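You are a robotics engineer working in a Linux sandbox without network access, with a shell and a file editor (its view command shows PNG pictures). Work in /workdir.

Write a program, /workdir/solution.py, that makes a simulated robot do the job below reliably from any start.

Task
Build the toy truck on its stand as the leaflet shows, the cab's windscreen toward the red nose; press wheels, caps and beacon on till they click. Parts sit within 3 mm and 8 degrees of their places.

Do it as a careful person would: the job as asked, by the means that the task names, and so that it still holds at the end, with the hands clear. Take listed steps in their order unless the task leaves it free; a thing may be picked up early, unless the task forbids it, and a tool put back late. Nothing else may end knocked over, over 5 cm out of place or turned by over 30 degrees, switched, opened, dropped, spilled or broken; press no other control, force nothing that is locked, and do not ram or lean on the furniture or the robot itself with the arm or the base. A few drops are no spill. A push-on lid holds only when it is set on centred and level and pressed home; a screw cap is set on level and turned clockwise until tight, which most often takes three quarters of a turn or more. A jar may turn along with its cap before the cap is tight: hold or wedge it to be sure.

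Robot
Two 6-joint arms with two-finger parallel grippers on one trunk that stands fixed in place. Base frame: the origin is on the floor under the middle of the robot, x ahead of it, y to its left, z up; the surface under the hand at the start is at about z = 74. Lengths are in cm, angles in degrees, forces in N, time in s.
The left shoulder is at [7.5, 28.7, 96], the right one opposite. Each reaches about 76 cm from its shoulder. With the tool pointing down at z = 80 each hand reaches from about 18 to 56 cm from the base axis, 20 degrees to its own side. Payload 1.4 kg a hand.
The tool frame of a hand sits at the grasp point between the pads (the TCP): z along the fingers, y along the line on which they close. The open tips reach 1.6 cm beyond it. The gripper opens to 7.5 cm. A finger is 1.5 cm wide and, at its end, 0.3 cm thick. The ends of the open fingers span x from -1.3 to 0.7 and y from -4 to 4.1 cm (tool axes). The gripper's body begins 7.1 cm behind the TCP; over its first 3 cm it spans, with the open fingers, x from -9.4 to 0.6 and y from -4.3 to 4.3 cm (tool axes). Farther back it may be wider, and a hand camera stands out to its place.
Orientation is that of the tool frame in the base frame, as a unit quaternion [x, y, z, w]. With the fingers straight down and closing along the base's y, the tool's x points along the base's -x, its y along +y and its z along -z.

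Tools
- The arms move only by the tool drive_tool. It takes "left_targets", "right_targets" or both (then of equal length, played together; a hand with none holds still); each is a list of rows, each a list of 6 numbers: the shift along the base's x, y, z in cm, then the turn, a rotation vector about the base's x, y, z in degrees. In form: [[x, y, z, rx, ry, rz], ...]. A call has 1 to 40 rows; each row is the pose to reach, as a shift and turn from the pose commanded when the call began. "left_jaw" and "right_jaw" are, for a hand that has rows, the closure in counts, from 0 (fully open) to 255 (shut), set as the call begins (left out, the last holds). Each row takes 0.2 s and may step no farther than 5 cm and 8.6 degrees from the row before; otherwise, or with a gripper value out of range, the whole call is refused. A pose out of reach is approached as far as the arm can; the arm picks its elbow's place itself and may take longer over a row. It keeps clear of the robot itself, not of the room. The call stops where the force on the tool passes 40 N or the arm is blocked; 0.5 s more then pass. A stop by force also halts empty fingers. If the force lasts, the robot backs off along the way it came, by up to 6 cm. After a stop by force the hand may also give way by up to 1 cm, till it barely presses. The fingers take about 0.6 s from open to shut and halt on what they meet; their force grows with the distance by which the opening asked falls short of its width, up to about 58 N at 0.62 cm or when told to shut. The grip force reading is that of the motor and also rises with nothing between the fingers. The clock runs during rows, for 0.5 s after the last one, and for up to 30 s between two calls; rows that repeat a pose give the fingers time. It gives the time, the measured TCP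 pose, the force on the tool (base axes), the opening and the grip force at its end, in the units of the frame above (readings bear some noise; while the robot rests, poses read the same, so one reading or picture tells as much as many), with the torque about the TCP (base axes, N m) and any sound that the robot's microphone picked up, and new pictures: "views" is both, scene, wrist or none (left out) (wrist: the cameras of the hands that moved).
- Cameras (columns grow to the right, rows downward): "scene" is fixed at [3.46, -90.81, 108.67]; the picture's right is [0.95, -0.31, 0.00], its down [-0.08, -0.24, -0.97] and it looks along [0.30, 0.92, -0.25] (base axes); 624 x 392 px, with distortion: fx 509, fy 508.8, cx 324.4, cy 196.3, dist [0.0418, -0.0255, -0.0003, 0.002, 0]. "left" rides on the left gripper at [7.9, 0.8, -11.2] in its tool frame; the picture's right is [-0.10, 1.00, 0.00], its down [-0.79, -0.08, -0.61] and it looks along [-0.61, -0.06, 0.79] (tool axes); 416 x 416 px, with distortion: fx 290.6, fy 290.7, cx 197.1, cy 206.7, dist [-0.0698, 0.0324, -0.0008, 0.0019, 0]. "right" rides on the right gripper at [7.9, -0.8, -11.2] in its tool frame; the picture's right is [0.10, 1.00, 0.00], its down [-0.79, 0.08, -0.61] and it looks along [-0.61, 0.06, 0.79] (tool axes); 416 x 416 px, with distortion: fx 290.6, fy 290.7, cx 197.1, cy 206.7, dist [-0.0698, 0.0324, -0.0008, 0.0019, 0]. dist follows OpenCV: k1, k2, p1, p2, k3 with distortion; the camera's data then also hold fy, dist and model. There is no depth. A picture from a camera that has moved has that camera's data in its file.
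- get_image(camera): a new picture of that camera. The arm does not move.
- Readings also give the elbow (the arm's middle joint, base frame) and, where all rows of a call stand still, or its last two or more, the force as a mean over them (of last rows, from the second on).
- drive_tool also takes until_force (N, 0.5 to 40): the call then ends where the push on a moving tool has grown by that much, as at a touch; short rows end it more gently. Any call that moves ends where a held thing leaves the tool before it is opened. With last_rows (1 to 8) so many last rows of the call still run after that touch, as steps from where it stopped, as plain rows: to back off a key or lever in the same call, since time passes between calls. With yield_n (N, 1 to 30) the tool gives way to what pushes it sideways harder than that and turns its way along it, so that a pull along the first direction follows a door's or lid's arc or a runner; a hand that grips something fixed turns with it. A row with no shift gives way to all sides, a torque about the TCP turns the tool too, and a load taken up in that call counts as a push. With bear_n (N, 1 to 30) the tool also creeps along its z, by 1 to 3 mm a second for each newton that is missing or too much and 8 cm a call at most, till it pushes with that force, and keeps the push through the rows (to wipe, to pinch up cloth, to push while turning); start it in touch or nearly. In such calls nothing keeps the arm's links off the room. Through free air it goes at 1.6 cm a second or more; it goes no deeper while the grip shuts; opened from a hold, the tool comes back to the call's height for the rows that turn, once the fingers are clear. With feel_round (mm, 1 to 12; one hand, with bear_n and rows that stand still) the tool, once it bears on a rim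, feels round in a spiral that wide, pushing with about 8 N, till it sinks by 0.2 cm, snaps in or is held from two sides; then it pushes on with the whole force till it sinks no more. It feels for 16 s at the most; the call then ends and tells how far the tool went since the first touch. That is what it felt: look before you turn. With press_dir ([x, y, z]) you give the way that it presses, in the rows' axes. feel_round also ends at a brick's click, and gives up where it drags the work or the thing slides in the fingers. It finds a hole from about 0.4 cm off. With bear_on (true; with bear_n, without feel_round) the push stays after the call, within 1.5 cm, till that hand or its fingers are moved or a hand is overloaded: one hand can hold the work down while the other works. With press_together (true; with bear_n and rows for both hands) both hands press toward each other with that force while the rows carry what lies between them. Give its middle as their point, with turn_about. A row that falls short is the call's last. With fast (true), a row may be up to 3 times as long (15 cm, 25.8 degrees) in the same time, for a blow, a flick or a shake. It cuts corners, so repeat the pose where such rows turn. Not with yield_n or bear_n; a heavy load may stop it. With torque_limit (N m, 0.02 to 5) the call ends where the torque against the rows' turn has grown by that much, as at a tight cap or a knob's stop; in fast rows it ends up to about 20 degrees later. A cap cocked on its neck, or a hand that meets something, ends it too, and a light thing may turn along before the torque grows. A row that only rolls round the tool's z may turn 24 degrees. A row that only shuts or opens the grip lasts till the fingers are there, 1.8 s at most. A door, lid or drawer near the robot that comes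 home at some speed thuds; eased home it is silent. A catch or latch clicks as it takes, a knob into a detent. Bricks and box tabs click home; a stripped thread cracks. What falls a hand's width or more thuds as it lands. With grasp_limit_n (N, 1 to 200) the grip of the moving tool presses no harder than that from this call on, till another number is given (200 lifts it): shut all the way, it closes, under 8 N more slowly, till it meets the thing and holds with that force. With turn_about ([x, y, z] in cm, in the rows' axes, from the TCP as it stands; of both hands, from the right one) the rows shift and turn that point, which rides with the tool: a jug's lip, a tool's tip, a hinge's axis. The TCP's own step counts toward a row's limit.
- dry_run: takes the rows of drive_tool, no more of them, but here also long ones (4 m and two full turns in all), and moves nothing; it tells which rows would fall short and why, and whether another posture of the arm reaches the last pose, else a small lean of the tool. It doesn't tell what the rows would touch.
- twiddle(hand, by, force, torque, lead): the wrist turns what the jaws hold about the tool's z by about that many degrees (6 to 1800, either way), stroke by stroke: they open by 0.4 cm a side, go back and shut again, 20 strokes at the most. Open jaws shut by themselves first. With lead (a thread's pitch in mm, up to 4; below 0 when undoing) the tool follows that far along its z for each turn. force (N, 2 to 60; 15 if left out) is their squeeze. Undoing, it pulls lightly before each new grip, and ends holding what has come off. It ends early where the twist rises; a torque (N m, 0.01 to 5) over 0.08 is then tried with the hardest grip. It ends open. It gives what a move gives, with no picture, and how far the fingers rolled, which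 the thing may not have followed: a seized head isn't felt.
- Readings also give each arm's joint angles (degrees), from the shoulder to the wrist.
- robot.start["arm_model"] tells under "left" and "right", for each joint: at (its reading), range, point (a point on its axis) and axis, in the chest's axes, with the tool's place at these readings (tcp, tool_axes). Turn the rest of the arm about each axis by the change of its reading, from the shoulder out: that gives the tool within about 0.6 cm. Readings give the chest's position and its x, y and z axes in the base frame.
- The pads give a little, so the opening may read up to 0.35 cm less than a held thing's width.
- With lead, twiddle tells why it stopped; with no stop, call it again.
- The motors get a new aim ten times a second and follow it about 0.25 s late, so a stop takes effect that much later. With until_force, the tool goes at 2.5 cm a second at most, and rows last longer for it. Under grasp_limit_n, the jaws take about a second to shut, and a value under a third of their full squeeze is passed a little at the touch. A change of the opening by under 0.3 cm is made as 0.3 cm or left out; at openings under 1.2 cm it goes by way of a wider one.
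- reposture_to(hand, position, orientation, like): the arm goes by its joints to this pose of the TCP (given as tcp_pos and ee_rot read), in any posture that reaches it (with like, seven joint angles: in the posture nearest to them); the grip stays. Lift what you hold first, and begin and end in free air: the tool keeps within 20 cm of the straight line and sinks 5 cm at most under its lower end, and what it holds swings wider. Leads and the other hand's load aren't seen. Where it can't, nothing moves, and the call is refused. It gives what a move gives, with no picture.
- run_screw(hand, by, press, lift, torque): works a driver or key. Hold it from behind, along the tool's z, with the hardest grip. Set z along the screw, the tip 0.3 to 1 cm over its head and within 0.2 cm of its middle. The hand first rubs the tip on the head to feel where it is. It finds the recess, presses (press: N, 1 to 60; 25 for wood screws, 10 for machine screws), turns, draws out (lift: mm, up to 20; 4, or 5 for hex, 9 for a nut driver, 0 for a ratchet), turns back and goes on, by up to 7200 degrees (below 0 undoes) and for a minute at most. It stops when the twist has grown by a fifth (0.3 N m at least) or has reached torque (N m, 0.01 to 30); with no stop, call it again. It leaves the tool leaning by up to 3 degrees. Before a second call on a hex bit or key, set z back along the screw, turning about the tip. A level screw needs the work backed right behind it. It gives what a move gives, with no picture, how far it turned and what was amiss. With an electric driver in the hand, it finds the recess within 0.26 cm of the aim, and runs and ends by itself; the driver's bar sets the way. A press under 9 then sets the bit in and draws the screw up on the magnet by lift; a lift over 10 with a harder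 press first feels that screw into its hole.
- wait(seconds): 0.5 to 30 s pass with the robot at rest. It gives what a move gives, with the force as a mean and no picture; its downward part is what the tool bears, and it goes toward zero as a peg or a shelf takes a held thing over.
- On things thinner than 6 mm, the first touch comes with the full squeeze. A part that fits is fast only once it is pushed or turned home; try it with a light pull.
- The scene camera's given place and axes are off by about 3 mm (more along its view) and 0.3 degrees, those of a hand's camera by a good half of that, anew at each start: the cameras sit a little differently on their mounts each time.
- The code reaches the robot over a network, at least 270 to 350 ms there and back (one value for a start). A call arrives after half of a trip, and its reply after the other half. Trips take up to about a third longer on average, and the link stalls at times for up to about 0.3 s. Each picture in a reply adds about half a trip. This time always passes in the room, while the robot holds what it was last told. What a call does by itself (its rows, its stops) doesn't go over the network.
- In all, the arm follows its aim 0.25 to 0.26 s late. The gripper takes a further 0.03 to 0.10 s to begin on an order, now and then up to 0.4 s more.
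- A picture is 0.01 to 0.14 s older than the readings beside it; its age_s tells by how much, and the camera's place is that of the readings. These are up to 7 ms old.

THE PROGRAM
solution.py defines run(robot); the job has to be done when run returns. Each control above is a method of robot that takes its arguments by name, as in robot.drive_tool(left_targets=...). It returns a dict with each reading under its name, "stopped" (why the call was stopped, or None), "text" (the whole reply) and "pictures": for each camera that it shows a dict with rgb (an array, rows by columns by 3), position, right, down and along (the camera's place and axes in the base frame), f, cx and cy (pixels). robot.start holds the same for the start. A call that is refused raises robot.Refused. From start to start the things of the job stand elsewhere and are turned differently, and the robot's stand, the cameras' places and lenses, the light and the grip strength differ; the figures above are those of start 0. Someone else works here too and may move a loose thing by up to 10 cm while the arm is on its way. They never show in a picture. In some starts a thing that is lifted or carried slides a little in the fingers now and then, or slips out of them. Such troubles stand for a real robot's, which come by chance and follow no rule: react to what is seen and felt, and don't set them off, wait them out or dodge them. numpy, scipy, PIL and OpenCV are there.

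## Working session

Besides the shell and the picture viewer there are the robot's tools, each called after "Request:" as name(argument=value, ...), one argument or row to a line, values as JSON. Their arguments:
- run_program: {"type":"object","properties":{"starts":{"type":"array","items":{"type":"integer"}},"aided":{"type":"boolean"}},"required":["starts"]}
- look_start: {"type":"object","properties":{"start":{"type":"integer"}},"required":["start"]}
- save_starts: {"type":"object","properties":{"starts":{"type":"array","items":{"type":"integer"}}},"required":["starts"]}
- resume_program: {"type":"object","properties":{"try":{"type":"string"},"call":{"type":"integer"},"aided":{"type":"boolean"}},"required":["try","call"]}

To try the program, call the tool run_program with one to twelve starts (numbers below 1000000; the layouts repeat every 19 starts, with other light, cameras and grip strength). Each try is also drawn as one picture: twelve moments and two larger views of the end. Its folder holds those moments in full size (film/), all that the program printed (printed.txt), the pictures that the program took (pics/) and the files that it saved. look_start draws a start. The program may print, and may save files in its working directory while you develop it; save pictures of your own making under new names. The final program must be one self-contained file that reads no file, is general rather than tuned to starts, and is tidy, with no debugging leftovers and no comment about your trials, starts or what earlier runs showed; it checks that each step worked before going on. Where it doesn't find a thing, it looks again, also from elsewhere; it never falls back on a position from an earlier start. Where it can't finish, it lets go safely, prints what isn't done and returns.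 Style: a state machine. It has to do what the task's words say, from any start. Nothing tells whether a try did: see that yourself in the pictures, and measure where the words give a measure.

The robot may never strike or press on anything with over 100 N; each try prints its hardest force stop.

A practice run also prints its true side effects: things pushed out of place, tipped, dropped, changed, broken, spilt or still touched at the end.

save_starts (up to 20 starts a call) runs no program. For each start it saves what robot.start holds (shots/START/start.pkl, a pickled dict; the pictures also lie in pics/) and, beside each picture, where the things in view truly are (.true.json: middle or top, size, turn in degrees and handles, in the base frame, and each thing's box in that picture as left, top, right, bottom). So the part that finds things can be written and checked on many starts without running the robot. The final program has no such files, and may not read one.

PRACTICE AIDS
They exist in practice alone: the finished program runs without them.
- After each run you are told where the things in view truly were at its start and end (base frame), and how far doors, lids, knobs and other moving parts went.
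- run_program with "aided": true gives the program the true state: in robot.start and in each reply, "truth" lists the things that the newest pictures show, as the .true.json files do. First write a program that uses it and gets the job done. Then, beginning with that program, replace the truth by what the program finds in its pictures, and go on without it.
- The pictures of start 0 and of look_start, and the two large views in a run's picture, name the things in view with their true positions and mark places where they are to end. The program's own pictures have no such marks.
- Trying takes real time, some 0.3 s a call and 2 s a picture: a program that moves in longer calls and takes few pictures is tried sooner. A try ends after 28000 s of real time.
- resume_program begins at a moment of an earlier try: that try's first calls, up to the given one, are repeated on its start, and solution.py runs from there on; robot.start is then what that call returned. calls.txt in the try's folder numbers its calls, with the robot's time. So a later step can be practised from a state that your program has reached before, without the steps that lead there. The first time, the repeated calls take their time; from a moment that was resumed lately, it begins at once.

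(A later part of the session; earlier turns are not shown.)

View /workdir/v/a.png

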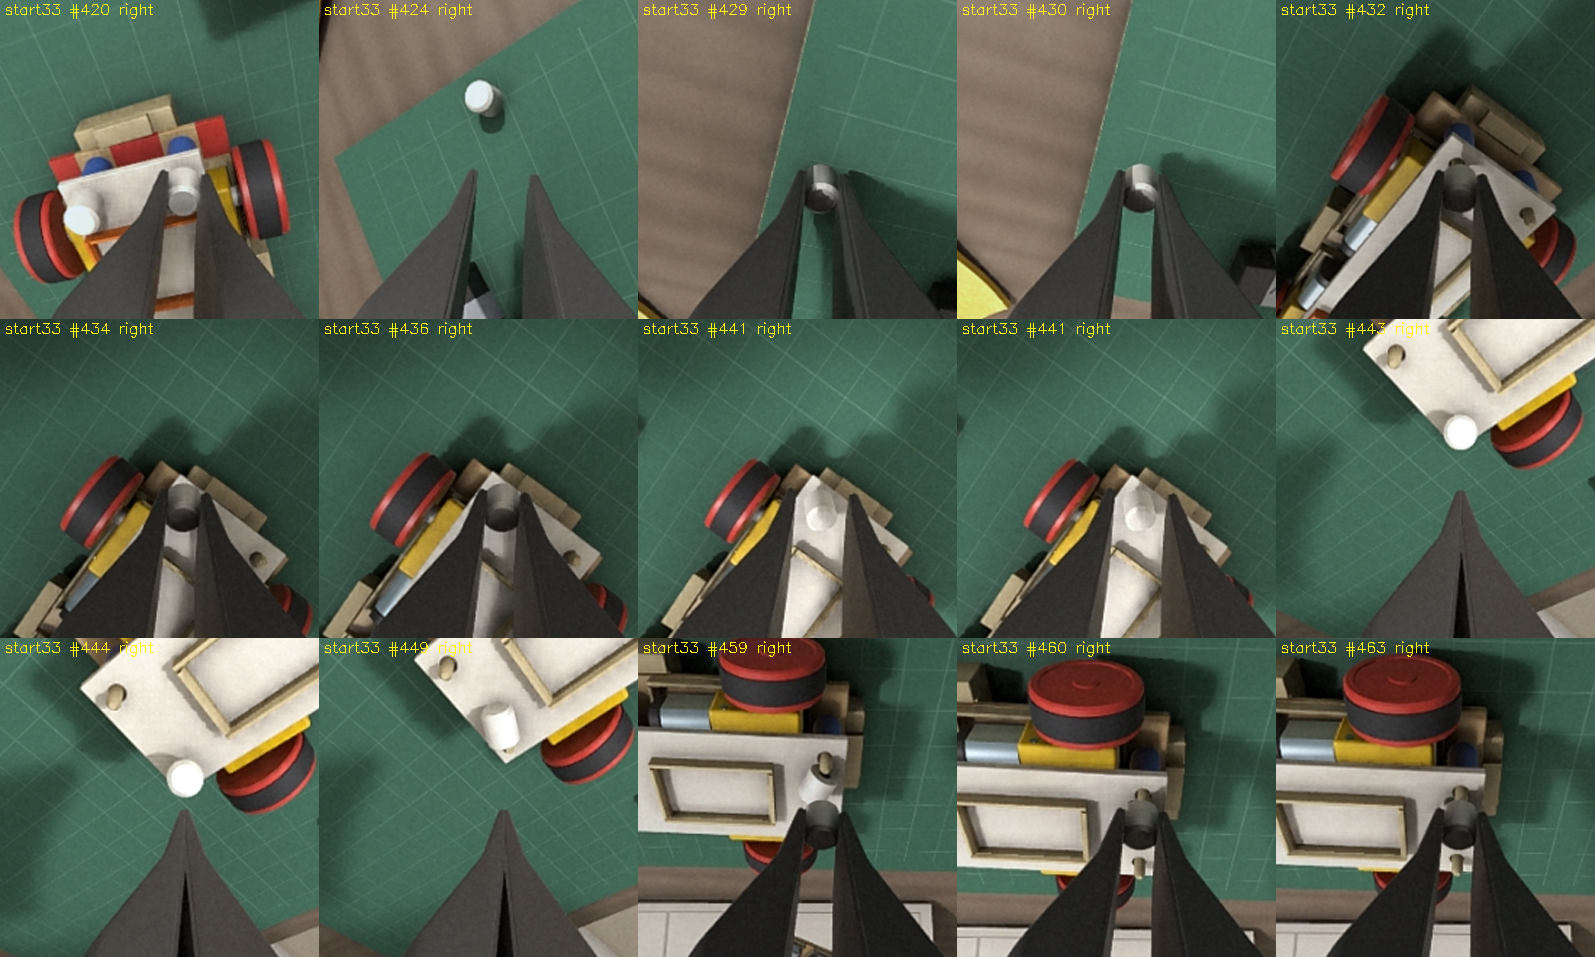

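```bash
cd /workdir && wc -l src/*.py && cat src/k_job.py
```

```text
   110 src/a_geom.py
   151 src/b_shapes.py
   203 src/c_parts.py
   382 src/d_vision.py
    81 src/e_arm.py
   173 src/f_belief.py
   557 src/g_scene.py
   195 src/h_room.py
   235 src/i_hand.py
   382 src/j_plan.py
   559 src/k_job.py
  3028 total

# ---------------------------------------------------------------- the job

class Job:
    """A state machine: each state is a method that gives the next one, and a setback leads to recover."""

    SURVEY = [(13, -15), (15, 3), (31, 6), (29, -14), (44, -13), (44, 5)]
    SEARCH = [(0, 0), (0, -9), (-7, 3), (7, 3), (-7, -3), (7, -3)]
    PECKS = [(0, 0), (0, 0), (0, -1), (0, 1), (1, 0), (-1, 0)]
    PATIENCE = 12

    def __init__(self, robot):
        self.scene = Scene(robot.start)
        self.hands = {name: Hand(robot, self.scene, name) for name in SIDES}
        self.hand = self.hands['right']
        self.steps, self.tour = [], []
        self.failures = self.sweeps = self.clicks = self.follows = 0
        self.seats = self.seat = self.thing = self.move = self.spin = self.tilt = self.first_sight = None
        for hand in self.hands.values():
            hand.take(robot.start)
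            self.scene.check_fingers(hand.view)

    def run(self, state):
        while state:
            try:
                state = state()
            except Exception as setback:  # a computation that fails is met like a step that fails
                print('Setback: %s.' % setback)
                self.failures += 1
                state = self.recover if self.failures < self.PATIENCE + 3 else self.finish

    # ------------------------------------------------------------ helpers

    def use(self, name):
        """Makes one hand the working one and parks the other."""
        for hand in self.hands.values():
            if hand.name != name:
                self.hand = hand
                hand.park()
        self.hand = self.hands[name]
        return self.hand

    def nearer(self, point):
        """The hand to look at a point with: the working one, unless the point is far on the other side."""
        side = self.hand.side * (1 if self.hand.side * point[1] > -8 else -1)
        return self.use('left' if side > 0 else 'right')

    def wanted(self):
        """The kinds of which not all parts are known."""
        return [kind for kind in LOOSE_KINDS if sum(thing.sure for thing in self.scene.of_kind(kind)) < kind.count]

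    def reach(self):
        """How far off the mat parts are looked for."""
        return 9 + 6 * self.sweeps

    def glance(self, point, distance, steepness, azimuth=None, kinds=None, keen=False):
        view = self.hand.look_at(point, distance, steepness * DEG, None if azimuth is None else azimuth * DEG)
        if view:
            self.scene.check_fingers(view)
            if not self.scene.leaflet:
                self.scene.find_leaflet(view)
            self.scene.discover(view, self.wanted() if kinds is None else kinds, self.reach(), keen)
        return view

    def bearing(self, point):
        """The direction, in degrees, from the working arm's shoulder to a point."""
        return np.arctan2(point[1] - self.hand.side * SHOULDER[1], point[0] - SHOULDER[0]) / DEG

    def loose(self):
        return [thing for thing in self.scene.of_kind(self.seats[0].kind) if not thing.fitted]

    def aim(self, frame):
        """The tool's pose at which the held part has this pose; a round one may spin to suit the planned grasp."""
        grip = self.hand.grip
        if self.thing.kind.spun:
            planned = inverse(self.move.grasp)
            grip = pose(grip[:3, 3], swing(planned[:3, 2], grip[:3, 2]) @ planned[:3, :3])
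        return frame @ inverse(grip)

    def before(self, short, offset=0.0):
        """The tool's pose with the held part this far short of its seat."""
        return self.aim(shifted(self.seat.pose(short, self.move.lean) @ self.spin @ self.tilt, offset))

    def ease(self):
        """Where the arm would not reach the seat, lets the part tilt a little about its leading end."""
        seat, self.tilt = self.seat, np.eye(4)
        home = seat.pose(seat.short, self.move.lean) @ self.spin
        back = home[:3, :3].T @ twist_between(self.before(seat.short), self.move.target @ self.move.grasp)[3:]
        end = home[:3, :3].T @ seat.inward * self.thing.shape.half
        for angle in np.arange(1.5, 4.6, 1.5) * DEG:
            tools = np.array([self.before(short) for short in (seat.stroke + 0.3, min(seat.stages))])
            if joint_room(self.hand.joints_for(tools)).min() > -1 * DEG:
                return
            self.tilt = about(end, turn(unit(back), min(angle, np.linalg.norm(back))))

    def slipped_out(self):
        return self.hand.opening < self.move.width - 0.45

    def watch_load(self):
        """Follows the held part in the last picture, in case it has slid in the fingers."""
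        hand = self.hand
        if self.slipped_out():
            raise Setback('the %s slipped out of the fingers' % self.thing)
        fit = hand.view.fits.get(self.thing)
        if fit and fit.expected > 8 and (fit.quality + fit.match < 1.3 or fit.surprise > 12):
            lever = carry(fit.frame[:3, 3] - apply(hand.tool, EZ))
            slide = lever @ spread([0.1, 0.01, 0.4], [1, 10, 1], axes_from(hand.tool[:3, 1], -EZ)) @ lever.T
            if self.scene.relocate(hand.view, self.thing, slide, self.first_sight):
                self.first_sight = hand.view

    def watch_base(self):
        """Makes sure in the last picture that the thing which is to take the part is still in its own seat."""
        base, view = self.seat.base, self.hand.view
        fit = view.fits.get(base.thing)
        if base.kind in (MOTOR, CAB) and fit and fit.expected > 20 and fit.quality < 0.35:
            moved = self.scene.relocate(view, base.thing, spread(0.3, 12))
            if not base.holds(self.scene.frame(base.thing)) or not moved and fit.quality < 0.2:
                base.done = False
                raise Setback('the %s may have left its place' % base.thing)

    def allow_slip(self):
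        self.scene.belief.loosen(self.thing, spread([0.02, 0.002, 0.02], [0.1, 0.7, 0.1]))

    def let_go(self, parent, doubt, frame=None):
        """Opens the fingers and lifts the hand; the part is expected to stay, or to settle in the given pose."""
        hand, belief = self.hand, self.scene.belief
        belief.hand_over(self.thing, parent)
        if frame is not None:
            belief.put(self.thing, inverse(self.scene.frame(parent)) @ frame, np.zeros((6, 6)), parent)
        belief.loosen(self.thing, doubt)
        hand.load = None
        hand.jaws(min(self.move.width + 0.6, OPEN))
        hand.rise(look=True)

    def vacate(self, seat):
        """Takes a seat to be empty again, and so the seats on its part, but for those whose parts have clicked on."""
        for other in sum(self.steps, []):
            if other.base is seat and other.thing and not other.clicked:
                self.vacate(other)
        self.scene.belief.hand_over(seat.thing, None)
        if seat.kind is DECK:
            self.scene.lead = self.scene.chassis
        seat.thing.fitted = seat.thing.sure = seat.done = False
        seat.thing = None

    def verdict(self, seat):
        """Whether the last picture shows a part in its seat; None if it cannot tell. A white cap shows by hiding its post."""
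        scene, view, thing = self.scene, self.hand.view, seat.thing
        if seat.kind is CAP:
            bare = scene.shows_post(view, apply(seat.pose(), (0, 0, 0.1)), thing)
            return None if bare is None else not bare
        if thing in view.fits and not seat.kind.spun:
            scene.relocate(view, thing, spread(0.3, 10))
        fit, share = view.fits.get(thing), scene.filling(view, thing, seat.pose())
        if share is not None and share < 0.1 or seat.kind is CAB and scene.check_ends(view, thing):
            return False
        if fit and fit.support > 6 and fit.quality + fit.match > 0.85:
            return seat.holds(scene.frame(thing))
        if seat.kind is WHEEL and fit and fit.expected > 14 and fit.quality + fit.match < 0.5 and (share or 0) < 0.6:
            return False
        if seat.kind.spun:
            return True if share is not None and share > (0.25 if seat.kind is SPACER else 0.6) else None
        return False if fit and fit.expected > 20 and fit.quality + fit.match < 0.6 else None

    def sits(self, seat):
        """Looks, from more than one side if need be, whether a part is in its seat; None if no picture tells."""
        against = 0
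        for azimuth in (None, 50, -50, 0):
            if azimuth is not None or seat.thing is not self.thing:
                point = self.scene.frame(seat.thing)[:3, 3]
                self.nearer(point)
                self.scene.belief.loosen(seat.thing, spread(0.05, 1.5))
                if not self.glance(point, 17, 60, self.bearing(point) + (azimuth or 0), []):
                    continue
            verdict = self.verdict(seat)
            if verdict:
                return True
            against += verdict is not None
            if against > 1:
                break
        return False if against else None

    def dropped_in(self, seat):
        """Whether a round part that has gone missing has ended in this seat after all."""
        seat.thing = self.scene.add(seat.kind, seat.frame, spread(0.1, 3), seat.base.thing)
        seat.thing.fitted, seat.clicked, seat.presses = True, False, 0
        found = False
        try:
            found = self.sits(seat)
        finally:
            if not found:
                self.scene.remove(seat.thing)
                seat.thing = None
        return found

    # ------------------------------------------------------------ finding things

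    def find_chassis(self):
        for name, point in (('right', (45, -3)), ('left', (50, 3)), ('right', (38, -10)), ('left', (40, 8))):
            view = self.use(name).look_at(np.r_[point, CHASSIS_LEVEL], 36, 68 * DEG, 0)
            if view and self.scene.find_chassis(view):
                self.steps = leaflet_steps(self.scene)
                self.tour = list(self.first_tour())
                return self.survey
        return self.finish

    def first_tour(self):
        """Each hand looks at the chassis from several sides, which calibrates it, and then over its half of the table."""
        for name in ('right', 'left'):
            side = SIDES[name]
            for distance, steepness, azimuth in ((28, 68, -20), (22, 50, -60), (22, 45, 10), (20, 70, -90)):
                yield name, ON_STAND[:3, 3], distance, steepness, side * azimuth, []
            yield name, ON_RESTS[:3, 3], 26, 75, 0
            for along, across in self.SURVEY:
                yield name, (-side * along, across, 0), 27, 72, 0

    def survey(self):
        """Takes the pictures of the first tour, and then looks again for the leaflet's ends and for parts that showed in part."""
        scene = self.scene
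        while self.tour:
            name, point, *sight = self.tour.pop(0)
            self.use(name)
            self.glance(apply(scene.frame(scene.mat), point), *sight)
        for azimuth, (name, side) in product((0, 40), SIDES.items()):
            if not scene.leaflet:
                self.use(name)
                self.glance(apply(scene.frame(scene.mat), (-19 * side, 10, 0)), 27, 60, side * azimuth)
        while self.follows < 10:
            self.follows += 1
            hint = scene.take_hint([kind for kind in LOOSE_KINDS if len(scene.of_kind(kind)) < kind.count], self.reach())
            if hint:
                self.nearer(hint[1])
                self.glance(hint[1], 24, 70, self.bearing(hint[1]))
        return self.choose

    def choose(self):
        """Takes up the first step of the leaflet that is not done."""
        if self.tour:
            return self.survey
        self.seats = next(filter(None, ([seat for seat in step if not seat.done] for step in self.steps)), None)
        if self.failures >= self.PATIENCE:
            return self.finish
        if not self.seats:
            return self.inspect
        for seat in self.seats:
            if seat.thing:
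                self.seat, self.thing = seat, None
                return self.check
        if not self.loose():
            return self.search
        self.thing = max(self.loose(), key=lambda thing: thing.quality + 0.1 * min(thing.sightings, 3) - 0.3 * thing.troubles)
        return self.study

    def search(self):
        """Looks for a missing part: first where there was a sign of one, then all over the table."""
        scene, kind = self.scene, self.seats[0].kind
        hint = scene.take_hint([kind], self.reach())
        if not hint and kind.spun and not self.sweeps and any(self.dropped_in(seat) for seat in self.seats):
            return self.choose
        if hint:
            views = [(hint[1], 24, 0), (hint[1], 19, 60), (hint[1], 19, -60)]
        else:
            offset = np.array(self.SEARCH[self.sweeps % len(self.SEARCH)])
            views = [(apply(scene.frame(scene.mat), (*(offset + (-side * along, across)), 0)), 24, (50, -50, 0)[self.sweeps % 3])
                     for side in (self.hand.side, -self.hand.side) for along, across in [(0, -12), (5, 8)] + self.SURVEY]
            self.sweeps += 1
            self.failures += 2
        for point, distance, azimuth in views:
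            self.nearer(point)
            self.glance(point, distance, 70, self.bearing(point) + azimuth, [kind], keen=bool(hint))
            if self.loose():
                break
        return self.choose

    def study(self):
        """Looks closely at the part till two pictures agree on it and it is clear which way round it lies."""
        scene, thing = self.scene, self.thing
        self.nearer(scene.frame(thing)[:3, 3])
        agreed = 0
        for azimuth in (-40, 40, -90, 90, 0):
            frame = scene.frame(thing)
            bearing, steepness = self.bearing(frame[:3, 3]) + azimuth, 62
            if thing.kind in HOLLOW and not thing.ends_known and abs(frame[2, 2]) < 0.6 and azimuth:
                along = np.arctan2(frame[1, 2], frame[0, 2]) / DEG
                bearing, steepness = bearing + (along - bearing + 90) % 180 - 90, 45
            view = self.glance(frame[:3, 3], 19, steepness, bearing)
            if thing not in scene.things:
                return self.choose
            if view and scene.review(view, thing):
                agreed += 1
                if not thing.way_known:
                    scene.check_ends(view, thing)
                if thing.way_known or agreed > 2:
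                    thing.sure = True
                    scene.settle(thing)
                    return self.plan
            if thing.misses > 1:
                break
        scene.forget(thing)
        raise Setback('the %s is not to be seen clearly' % thing)

    def plan(self):
        self.move = Planner(self.scene, self.thing, self.seats, self.failures).plan()
        if not self.move:
            self.thing.troubles += 1
            if self.thing.troubles > 1:
                self.scene.forget(self.thing)
            raise Setback('no way to take the %s' % self.thing)
        self.seat = self.move.seat
        if self.seat:
            self.spin = inverse(self.seat.pose(self.seat.short, self.move.lean)) @ self.move.target
        return self.pick

    # ------------------------------------------------------------ carrying

    def pick(self):
        scene, thing, move = self.scene, self.thing, self.move
        scene.belief.values[thing] = scene.belief.values[thing] @ inverse(scene.frame(thing)) @ move.source
        hand = self.use(move.hand)
        up = upward(move.source @ move.grasp)
        hand.hover(shifted(scene.frame(thing) @ move.grasp, 3.5 * up), look=True, opening=move.opening)
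        if thing not in scene.things:
            return self.choose
        thing.doubted = thing.misses > 0 and not thing.doubted
        if thing.doubted:
            return self.study
        hand.take_slack(-up)
        hand.approach(shifted(scene.frame(thing) @ move.grasp, 1.3 * up), -up, 2.0, look=True)
        if thing not in scene.things:
            raise Setback('the %s is gone' % thing)
        hand.approach(scene.frame(thing) @ move.grasp, -up, 1.3)
        hand.shut(thing.kind.grip)
        if not -0.45 < hand.opening - move.width < 0.2:
            hand.jaws(move.opening)
            thing.troubles += 1
            scene.belief.loosen(thing, spread(0.5, 15))
            raise Setback('the fingers missed the %s' % thing)
        scene.grasp(hand.name, thing, move.grasp[:3, 1])
        hand.load = thing
        thing.carries += 1
        self.failures += thing.carries > 4
        self.first_sight = hand.look()
        hand.rise(look=True)
        self.watch_load()
        return self.bring if move.seat else self.put_down

    def put_down(self):
        """Sets the part down on the mat, to take it again in a better way."""
        hand, target = self.hand, self.move.target
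        self.allow_slip()
        hand.hover(self.aim(shifted(target, 2 * EZ)), look=True)
        self.watch_load()
        hand.take_slack(-EZ)
        hand.advance(self.aim(target), 0.5)
        self.let_go(None, spread(0.2, 10))
        return self.study if self.thing in self.scene.things and not self.move.seat else self.choose

    def bring(self):
        """Carries the part to a point above the mouth of its seat."""
        hand, seat = self.hand, self.seat
        self.tilt = np.eye(4)
        self.allow_slip()
        hand.hover(shifted(self.before(seat.stroke + 1.0), seat.lift * EZ), look=True)
        self.watch_load()
        self.watch_base()
        if self.scene.check_ends(hand.view, self.thing):
            half_turn = HALF_TURNS[seat.kind]
            self.move.source, self.move.grasp = self.move.source @ half_turn, half_turn @ self.move.grasp
            raise Setback('the %s is the wrong way round' % self.thing)
        hand.take_slack(seat.inward)
        return self.insert

    def line_up(self, offset):
        """Brings the part up to the mouth, again and again, till the pictures show it in line."""
        hand, seat, shape = self.hand, self.seat, self.thing.shape
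        unplaced = held_up = 0
        for attempt in range(12):
            self.ease()
            hand.approach(self.before(seat.stroke + 0.3, offset), seat.inward, sway=0.2, learn=max(0.8 / (1 + attempt / 2), 0.35),
                          look=True)
            self.watch_load()
            self.watch_base()
            error = twist_between(hand.tool, self.before(seat.stroke + 0.3, offset))
            points = apply(self.scene.frame(self.thing), -shape.half[2:, None] * EZ if self.thing.kind.spun else shape.corners)
            misses = np.cross(error[:3] + np.cross(error[3:], points - hand.tool[:3, 3]), seat.inward)
            placed = hand.view.anchored or hand.sees(self.scene.lead)
            if placed and np.linalg.norm(misses, axis=1).max() < 0.04 + 0.004 * shape.radius + 0.012 * min(attempt, 7):
                return
            unplaced += not placed
            held_up = held_up + 1 if error[:3] @ seat.inward > 0.25 else 0
            if unplaced > 1 or held_up > 2:
                break
        raise Setback('the %s does not line up with its place' % self.thing)

    def slides_in(self, offset):
        """Pushes the part in by stages, so lightly that it stops at what it meets. Tells whether it went all the way."""
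        hand, seat, scene = self.hand, self.seat, self.scene
        planned = seat.pose(0, self.move.lean)[:3, 3]
        for stage, limit in seat.stages.items():
            self.allow_touch()
            hand.advance(self.before(stage, offset), look=True)
            place, home = scene.frame(self.thing)[:3, 3], seat.pose(0, self.move.lean)[:3, 3]
            left = max((planned - place) @ seat.inward, (home - place) @ seat.inward)
            aside = np.linalg.norm(np.cross(place - home, seat.inward))
            if left > limit or aside > 0.4 or self.slipped_out():
                return False
        return True

    def allow_touch(self):
        """Allows for the light things of the truck to give way to a touch."""
        self.scene.jostle(0.5)
        if self.seat.kind is WHEEL:
            self.scene.belief.loosen(self.seat.base.thing, spread([0.03, 0.07, 0.02], [2.5, 0.2, 0.7]))

    def insert(self):
        """Lines the part up and slides it in; where it is held up, it backs off and tries a little aside."""
        hand, seat = self.hand, self.seat
        self.clicks = hand.clicks
        for peck in self.PECKS:
            offset = self.scene.frame(seat.base.thing)[:3, :2] @ peck * 0.08
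            self.line_up(offset)
            if self.slides_in(offset):
                if seat.kind in (CAP, BEACON):
                    self.push_home(self.before(0.1, offset), hand.grip[:3, 3])
                return self.release
            hand.advance(self.before(seat.stroke + 0.6, offset), 0.5)
            self.allow_touch()
            self.allow_slip()
        raise Setback('the %s does not go in' % self.thing)

    def release(self):
        seat, thing = self.seat, self.thing
        seat.thing, thing.fitted = thing, True
        seat.clicked, seat.presses = self.hand.clicks > self.clicks, 0
        self.allow_touch()
        short = seat.short if seat.push_fit and not seat.clicked else 0
        self.let_go(seat.base.thing, spread(0.04, 1) if seat.clicked else spread(0.1, 3), seat.pose(short) @ self.spin)
        return self.check

    def check(self):
        """Makes sure by sight that the part sits in its seat; a push fit has to have clicked, or be seen to be home."""
        seat = self.seat
        sits, unheard = self.sits(seat), seat.push_fit and not seat.clicked
        home = sits and seat.left(self.scene.frame(seat.thing)) < 0.1
        if sits is False or unheard and not home and seat.presses > (3 if sits else 1):
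            if seat.clicked and seat.base.base and self.sits(seat.base) is False:
                seat = seat.base
            self.vacate(seat)
            raise Setback('the %s does not sit in its place' % seat.kind)
        self.thing = seat.thing
        self.watch_base()
        if unheard and (seat.presses < 2 or not home):
            return self.squeeze if seat.kind is WHEEL else self.press
        if seat.kind is DECK:
            self.scene.lead = seat.thing
        if seat.kind is CAB:
            self.scene.belief.put(seat.thing, seat.frame, spread([0.06, 0.06, 0.02], [0.3, 0.3, 1.5]), seat.base.thing)
        seat.done, self.failures, self.sweeps = True, 0, 0
        return self.choose

    # ------------------------------------------------------------ pressing home

    def come_down(self, poses, opening, without):
        """Brings a hand to just above the best of these poses, and gives that pose as the last picture has it."""
        scene, base = self.scene, self.seat.base.thing
        name, tool = best_pose(scene, poses, opening, without, self.hand.name)
        local, up = inverse(scene.frame(base)) @ tool, upward(tool) if opening else EZ
        hand = self.use(name)
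        hand.hover(shifted(tool, 3 * up), look=True, opening=opening)
        self.watch_base()
        hand.take_slack(-up)
        hand.approach(shifted(scene.frame(base) @ local, 1.2 * up), -up, 1.8, look=True)
        return scene.frame(base) @ local

    def squeeze(self):
        """Presses a wheel onto its axle between the fingers, so that nothing pushes on the truck."""
        seat = self.seat
        tool = self.come_down(squeezing_poses(seat), 5.2, [seat.thing, seat.base.thing])
        hand = self.hand
        hand.approach(tool, -upward(tool), 1.2)
        self.clicks = hand.clicks
        hand.shut()
        missing = hand.opening < 3.5
        hand.jaws(5.0)
        if missing:
            self.vacate(seat)
            raise Setback('the wheel is not on its axle')
        return self.pressed()

    def press(self):
        """Presses a cap or the beacon down with the shut fingertips."""
        tool = self.come_down(pressing_poses(self.seat), 0, [self.seat.thing])
        hand = self.hand
        hand.approach(shifted(tool, 0.4 * EZ), -EZ, 0.8)
        self.clicks = hand.clicks
        hand.advance(tool)
        self.push_home(shifted(tool, -0.1 * EZ), FINGERTIPS)
        return self.pressed()

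    def push_home(self, tool, point):
        """Pushes down at a point of the hand, and then harder, till there is a click."""
        for force in (18, 28):
            if self.hand.clicks == self.clicks:
                self.hand.push(tool, point, -force * EZ)

    def pressed(self):
        seat, clicked = self.seat, self.hand.clicks > self.clicks
        seat.clicked, seat.presses = clicked, seat.presses + 1
        self.allow_touch()
        if clicked:
            self.scene.belief.put(seat.thing, seat.frame, spread(0.04, 1), seat.base.thing)
        self.hand.rise(look=True)
        if not clicked:
            raise Setback('the %s did not click' % self.thing)
        return self.check

    # ------------------------------------------------------------ setbacks and the end

    def recover(self):
        """Backs off, and gets the hand empty: a held part goes back to where it was taken."""
        hand, scene = self.hand, self.scene
        if hand.load and self.slipped_out():
            scene.forget(hand.load)
            hand.load = None
        if hand.tool[2, 3] < CRUISE + 4:
            hand.rise(2.8)
        if not hand.load:
            return self.choose if self.steps else self.find_chassis
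        self.thing.troubles += 1
        self.move.target = shifted(self.move.source, 0.1 * EZ)
        return self.put_down

    def inspect(self):
        """Looks once more at the parts that merely rest in their places, which later work may have shifted."""
        self.thing = None
        for seat in sum(self.steps, []):
            if seat.kind in (BATTERY, CAB) and self.sits(seat) is False:
                self.vacate(seat)
                raise Setback('the %s has left its place' % seat.kind)
        return self.finish

    def finish(self):
        """Takes the hands away, and tells what is not done."""
        for step in self.steps:
            if not all(seat.done for seat in step):
                print('Not done: %d of %d, %s.' % (sum(not seat.done for seat in step), len(step), step[0].kind))
        if not self.steps:
            print('Not done: the chassis was not found.')
        for hand in sorted(self.hands.values(), key=lambda hand: hand is not self.hand):
            with suppress(Exception):
                if hand.load:
                    hand.set_down()
            for _ in range(3):
                with suppress(Exception):
                    hand.park()
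                    break
                with suppress(Exception):
                    hand.rise()
        return None
```

```bash
cd /workdir && cat src/i_hand.py
```

```text
# ---------------------------------------------------------------- moving a hand

class Setback(Exception):
    """A step did not work; the job looks again and tries anew."""


def steps_between(start, end, shift, angle):
    """Even steps from one pose to another, none longer than this."""
    change = twist_between(start, end)
    count = int(np.ceil(max(np.linalg.norm(change[:3]) / shift, np.linalg.norm(change[3:]) / angle, 1e-6)))
    return [twisted(start, change * (k + 1) / count) for k in range(count)]


def upward(tool):
    """The way up in the plane of the fingers, along which they pass clear of what lies between them."""
    return unit(EZ - tool[2, 1] * tool[:3, 1])


class Hand:
    """Moves one arm by the corrected kinematics, and takes its pictures into the scene."""

    LAG = np.r_[[0.35] * 3, [1.2 * DEG] * 3]
    FRICTION = np.array([0.04, 0.3, 0.28, 0.28, 0.1, 0.15]) * DEG
    STIFFNESS = np.array([7, 7.5, 6, 0.25, 0.22, 0.18]) / DEG

    def __init__(self, robot, scene, name):
        self.robot, self.scene, self.name, self.side = robot, scene, name, SIDES[name]
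        self.command = read_pose(robot.start, name)
        self.reading, self.view = robot.start, None
        self.load, self.lead, self.clicks = None, np.zeros(6), 0

    def __repr__(self):
        return self.name

    @property
    def joints(self):
        return self.scene.belief.joints[self.name]

    @property
    def tool(self):
        return self.scene.frame(self.name)

    @property
    def opening(self):
        return self.scene.openings[self.name]

    @property
    def grip(self):
        """The held thing's pose in the tool frame."""
        return self.scene.belief.values[self.load]

    def joints_for(self, tools):
        return self.scene.belief.joints_for(self.name, tools)

    def play(self, aims, look=False, opening=None, rest=1, touching=False, **options):
        """Plays poses of the tool, as the motors read them, as rows. Tells whether all were reached."""
        aims = [step for start, end in zip([self.command, *aims], aims) for step in steps_between(start, end, 4.6, 8 * DEG)]
        while True:
            rows = []
            while aims and len(rows) < 36 - rest and (not rows or np.linalg.norm(rows[-1][3:]) < 150):
                aim = aims.pop(0)
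                rows.append(twist_between(self.command, aim) / [1, 1, 1, DEG, DEG, DEG])
            rows = [row.round(3).tolist() for row in rows + rows[-1:] * (0 if aims else rest)]
            arguments = {self.name + '_targets': rows, 'views': 'wrist' if look and not aims else 'none', **options}
            if opening is not None:
                arguments[self.name + '_jaw'] = int(np.clip(round(255 * (1 - opening / 7.6)), 0, 255))
            try:
                self.take(self.robot.drive_tool(**arguments))
            except self.robot.Refused as refusal:
                raise Setback('a move was refused (%s)' % refusal) from refusal
            reached = not self.reading['stopped'] and 'out of reach' not in self.reading['text']
            read = read_pose(self.reading, self.name)
            lag = twist_between(read, aim) * reached
            self.command = twisted(read, lag if touching else np.clip(lag, -self.LAG, self.LAG))
            if not reached or not aims:
                return reached

    def drive(self, path, *arguments, **options):
        """Goes along a path of joint readings."""
        return self.play(arm_chain(self.side, np.array(path))[2], *arguments, **options)

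    def take_slack(self, direction):
        """Sets the lead that the joints need against their friction while the tool goes this way."""
        tool = self.tool
        change = self.joints_for(tool) - self.joints_for(shifted(tool, -0.7 * direction))
        self.lead = np.clip(np.nan_to_num(change) / 2, -self.FRICTION, self.FRICTION)

    def approach(self, tool, direction, run=0.7, sway=0.0, learn=0.8, **options):
        """Comes to a pose with a run-up, so that friction holds each joint back as it did the last time.

        Of what the joints then miss, the share learn is added to their lead.
        """
        run_up = sway * unit(np.cross(tool[:3, 3] - SHOULDER * [1, self.side, 1], EZ)) - run * direction
        while run > 0.1 and joint_room(self.joints_for(shifted(tool, run_up))) < 0:
            run, run_up = 0.7 * run, 0.7 * run_up
        path = self.reachable([shifted(tool, share * run_up) for share in (0.6, 0.3, 0)])
        path = np.concatenate([self.line(shifted(tool, run_up)), path])
        if not self.drive(path + self.lead, touching=True, **options):
            raise Setback('the %s hand was held up' % self.name)
        self.lead = np.clip(self.lead + learn * (path[-1] - self.joints), -2 * DEG, 2 * DEG)

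    def advance(self, tool, step=0.3, **options):
        """Goes on in the way of the last approach; what it meets is pushed only by the give of the joints."""
        return self.drive(self.line(tool, step) + self.lead, touching=True, **options)

    def give(self, joints, point, force):
        """How far the joints give when the hand pushes with this force (N) at a point in the tool frame."""
        points, axes, tool = arm_chain(self.side, joints)
        return np.cross(axes, apply(tool, point) - points) @ force / 100 / self.STIFFNESS

    def push(self, tool, point, force):
        """Holds a pose while the force builds up, and then lets the force go again."""
        joints = self.reachable([tool])[0]
        shares = np.r_[np.linspace(0, 1, 9), 1, 1, np.linspace(1, 0, 6)][:, None]
        self.drive(joints + self.lead + shares * self.give(joints, point, force), touching=True)

    def take(self, reading):
        self.reading = reading
        self.clicks += any(sound in str(reading.get('heard')) for sound in ('snap', 'click'))
        self.scene.read(reading)
        if self.name in reading['pictures']:
            self.view = self.scene.observe(self.name, reading['pictures'][self.name])

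    def look(self):
        self.view = self.scene.observe(self.name, self.robot.get_image(camera=self.name)['pictures'][self.name])
        return self.view

    def sees(self, thing):
        """Whether the last picture showed the thing where it is believed to be."""
        return thing in self.view.fits and self.view.fits[thing].taken

    def jaws(self, opening, look=False):
        self.play([self.command], look, opening, rest=2, touching=True)

    def shut(self, force=200):
        """Shuts the fingers, with no more than this force (N) till they are next shut."""
        self.play([self.command], opening=0, rest=2, touching=True, grasp_limit_n=force)

    def park(self):
        if np.abs(self.joints - REST_JOINTS).max() > 3 * DEG:
            self.travel(REST_JOINTS)

    def set_down(self):
        """Lowers the held thing onto what lies under it, and lets go."""
        height = Relief(self.room()).above(apply(self.scene.frame(self.load), self.load.shape.cloud)).min()
        self.advance(shifted(self.tool, -height * EZ), 0.7)
        self.scene.belief.hand_over(self.load, None)
        self.load = None
        self.jaws(min(self.opening + 0.8, OPEN))
        self.rise()

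    def room(self, without=()):
        return Room(self.scene, self.name, without)

    def route(self, joints, opening=None, room=None):
        load = (self.load.shape, self.grip) if self.load else None
        return (room or self.room()).route(self.joints, joints, max(self.opening, opening or 0), load)

    def hover(self, tool, **options):
        """Goes to, or nearly to, a pose in free air."""
        joints = self.scene.belief.joints_near(self.name, tool)
        if joint_room(joints) < -2 * DEG:
            raise Setback('the %s hand cannot reach that far' % self.name)
        self.travel(joints, **options)

    def travel(self, joints, look=False, opening=None, path=None):
        """Goes to these joint readings by a clear way."""
        path = self.route(joints, opening) if path is None else path
        if path is None:
            raise Setback('no clear way for the %s hand' % self.name)
        path = np.r_[[self.joints], path]
        if not self.drive(path[1:], look, opening, rest=2 if look else 0):
            if 'left the tool' in str(self.reading['stopped']):
                self.jaws(0)
                raise Setback('the %s slipped out of the fingers' % self.load)
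            passed = np.linalg.norm(path - self.joints, axis=1).argmin()
            self.drive(path[max(passed - 1, 0)::-1][:4])
            raise Setback('the %s hand was held up on its way' % self.name)

    def reachable(self, tools):
        path = self.joints_for(np.array(tools))
        if joint_room(path).min() < -2 * DEG:
            raise Setback('the %s hand cannot reach that far' % self.name)
        return path

    def line(self, tool, step=1.5):
        """Joint readings along the straight way to a tool pose, as far as it is within reach."""
        tools = steps_between(self.tool, tool, step, 5 * DEG)
        path = self.joints_for(np.array(tools))
        return np.r_[[self.joints], path[joint_room(path) > -2 * DEG]][-len(tools):]

    def rise(self, height=3.5, **options):
        """Lifts the hand, as far as it reaches: straight up with a load, else along the fingers."""
        way = EZ if self.load else upward(self.tool)
        tools = [shifted(self.tool, up * way) for up in np.arange(0.35, height + 0.1, 0.7)]
        path = np.r_[self.joints_for(np.array(tools[:2])), [self.scene.belief.joints_near(self.name, tool) for tool in tools[2:]]]
        return self.drive([self.joints, *path[joint_room(path) > -2 * DEG]], **options)

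    def viewpoints(self, target, distance, steepness=None, azimuth=None, aside=21 * DEG):
        """Joint readings from which the camera sees a point from about this distance, the best first.

        The sight is wished to fall this steeply and to run along this azimuth.
        """
        mount = self.scene.belief.values[self.name, 'camera']
        sight = np.array([-np.sin(aside), 0, np.cos(aside)])
        yaws, tilts, rolls = (grid.ravel() * DEG for grid in np.meshgrid(np.arange(-180, 180, 15), np.arange(-40, 51, 10),
                                                                        (-25, 0, 25)))
        rotations = axis_turns(2, yaws) @ axis_turns(0, rolls) @ axis_turns(1, -tilts) @ DOWN
        sights = rotations @ sight
        tools = np.tile(np.eye(4), (len(rotations), 1, 1))
        tools[:, :3, :3], tools[:, :3, 3] = rotations, target - distance * sights - rotations @ mount[:3, 3]
        joints = self.joints_for(tools)
        costs = 0.25 * np.linalg.norm(joints - self.joints, axis=1) + 0.3 * np.abs(rolls)
        if steepness is not None:
            costs += 2 * np.abs(np.arcsin(-sights[:, 2]) - steepness)
        if azimuth is not None:
            costs += np.abs((np.arctan2(sights[:, 1], sights[:, 0]) - azimuth + np.pi) % (2 * np.pi) - np.pi)
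        fine = joint_room(joints) > 4 * DEG
        return [(joints[index], tools[index]) for index in np.argsort(costs) if fine[index]]

    def look_at(self, target, distance, steepness=None, azimuth=None, margin=1.4):
        """Takes the camera to a place from which it sees a point, and gives the view, or None."""
        room, tried = self.room(), 0
        load = (self.load.shape, self.grip) if self.load else None
        for reach in (distance, distance + 4, distance + 9):
            for joints, tool in self.viewpoints(target, reach, steepness, azimuth):
                if room.in_view(tool, target) and room.arm_fits(joints) and room.hand_gap(tool, self.opening, load) > margin:
                    path, tried = self.route(joints, room=room), tried + 1
                    if path is not None:
                        self.travel(joints, look=True, path=path)
                        return self.view
                    if tried > 5:
                        return None
        return None
```

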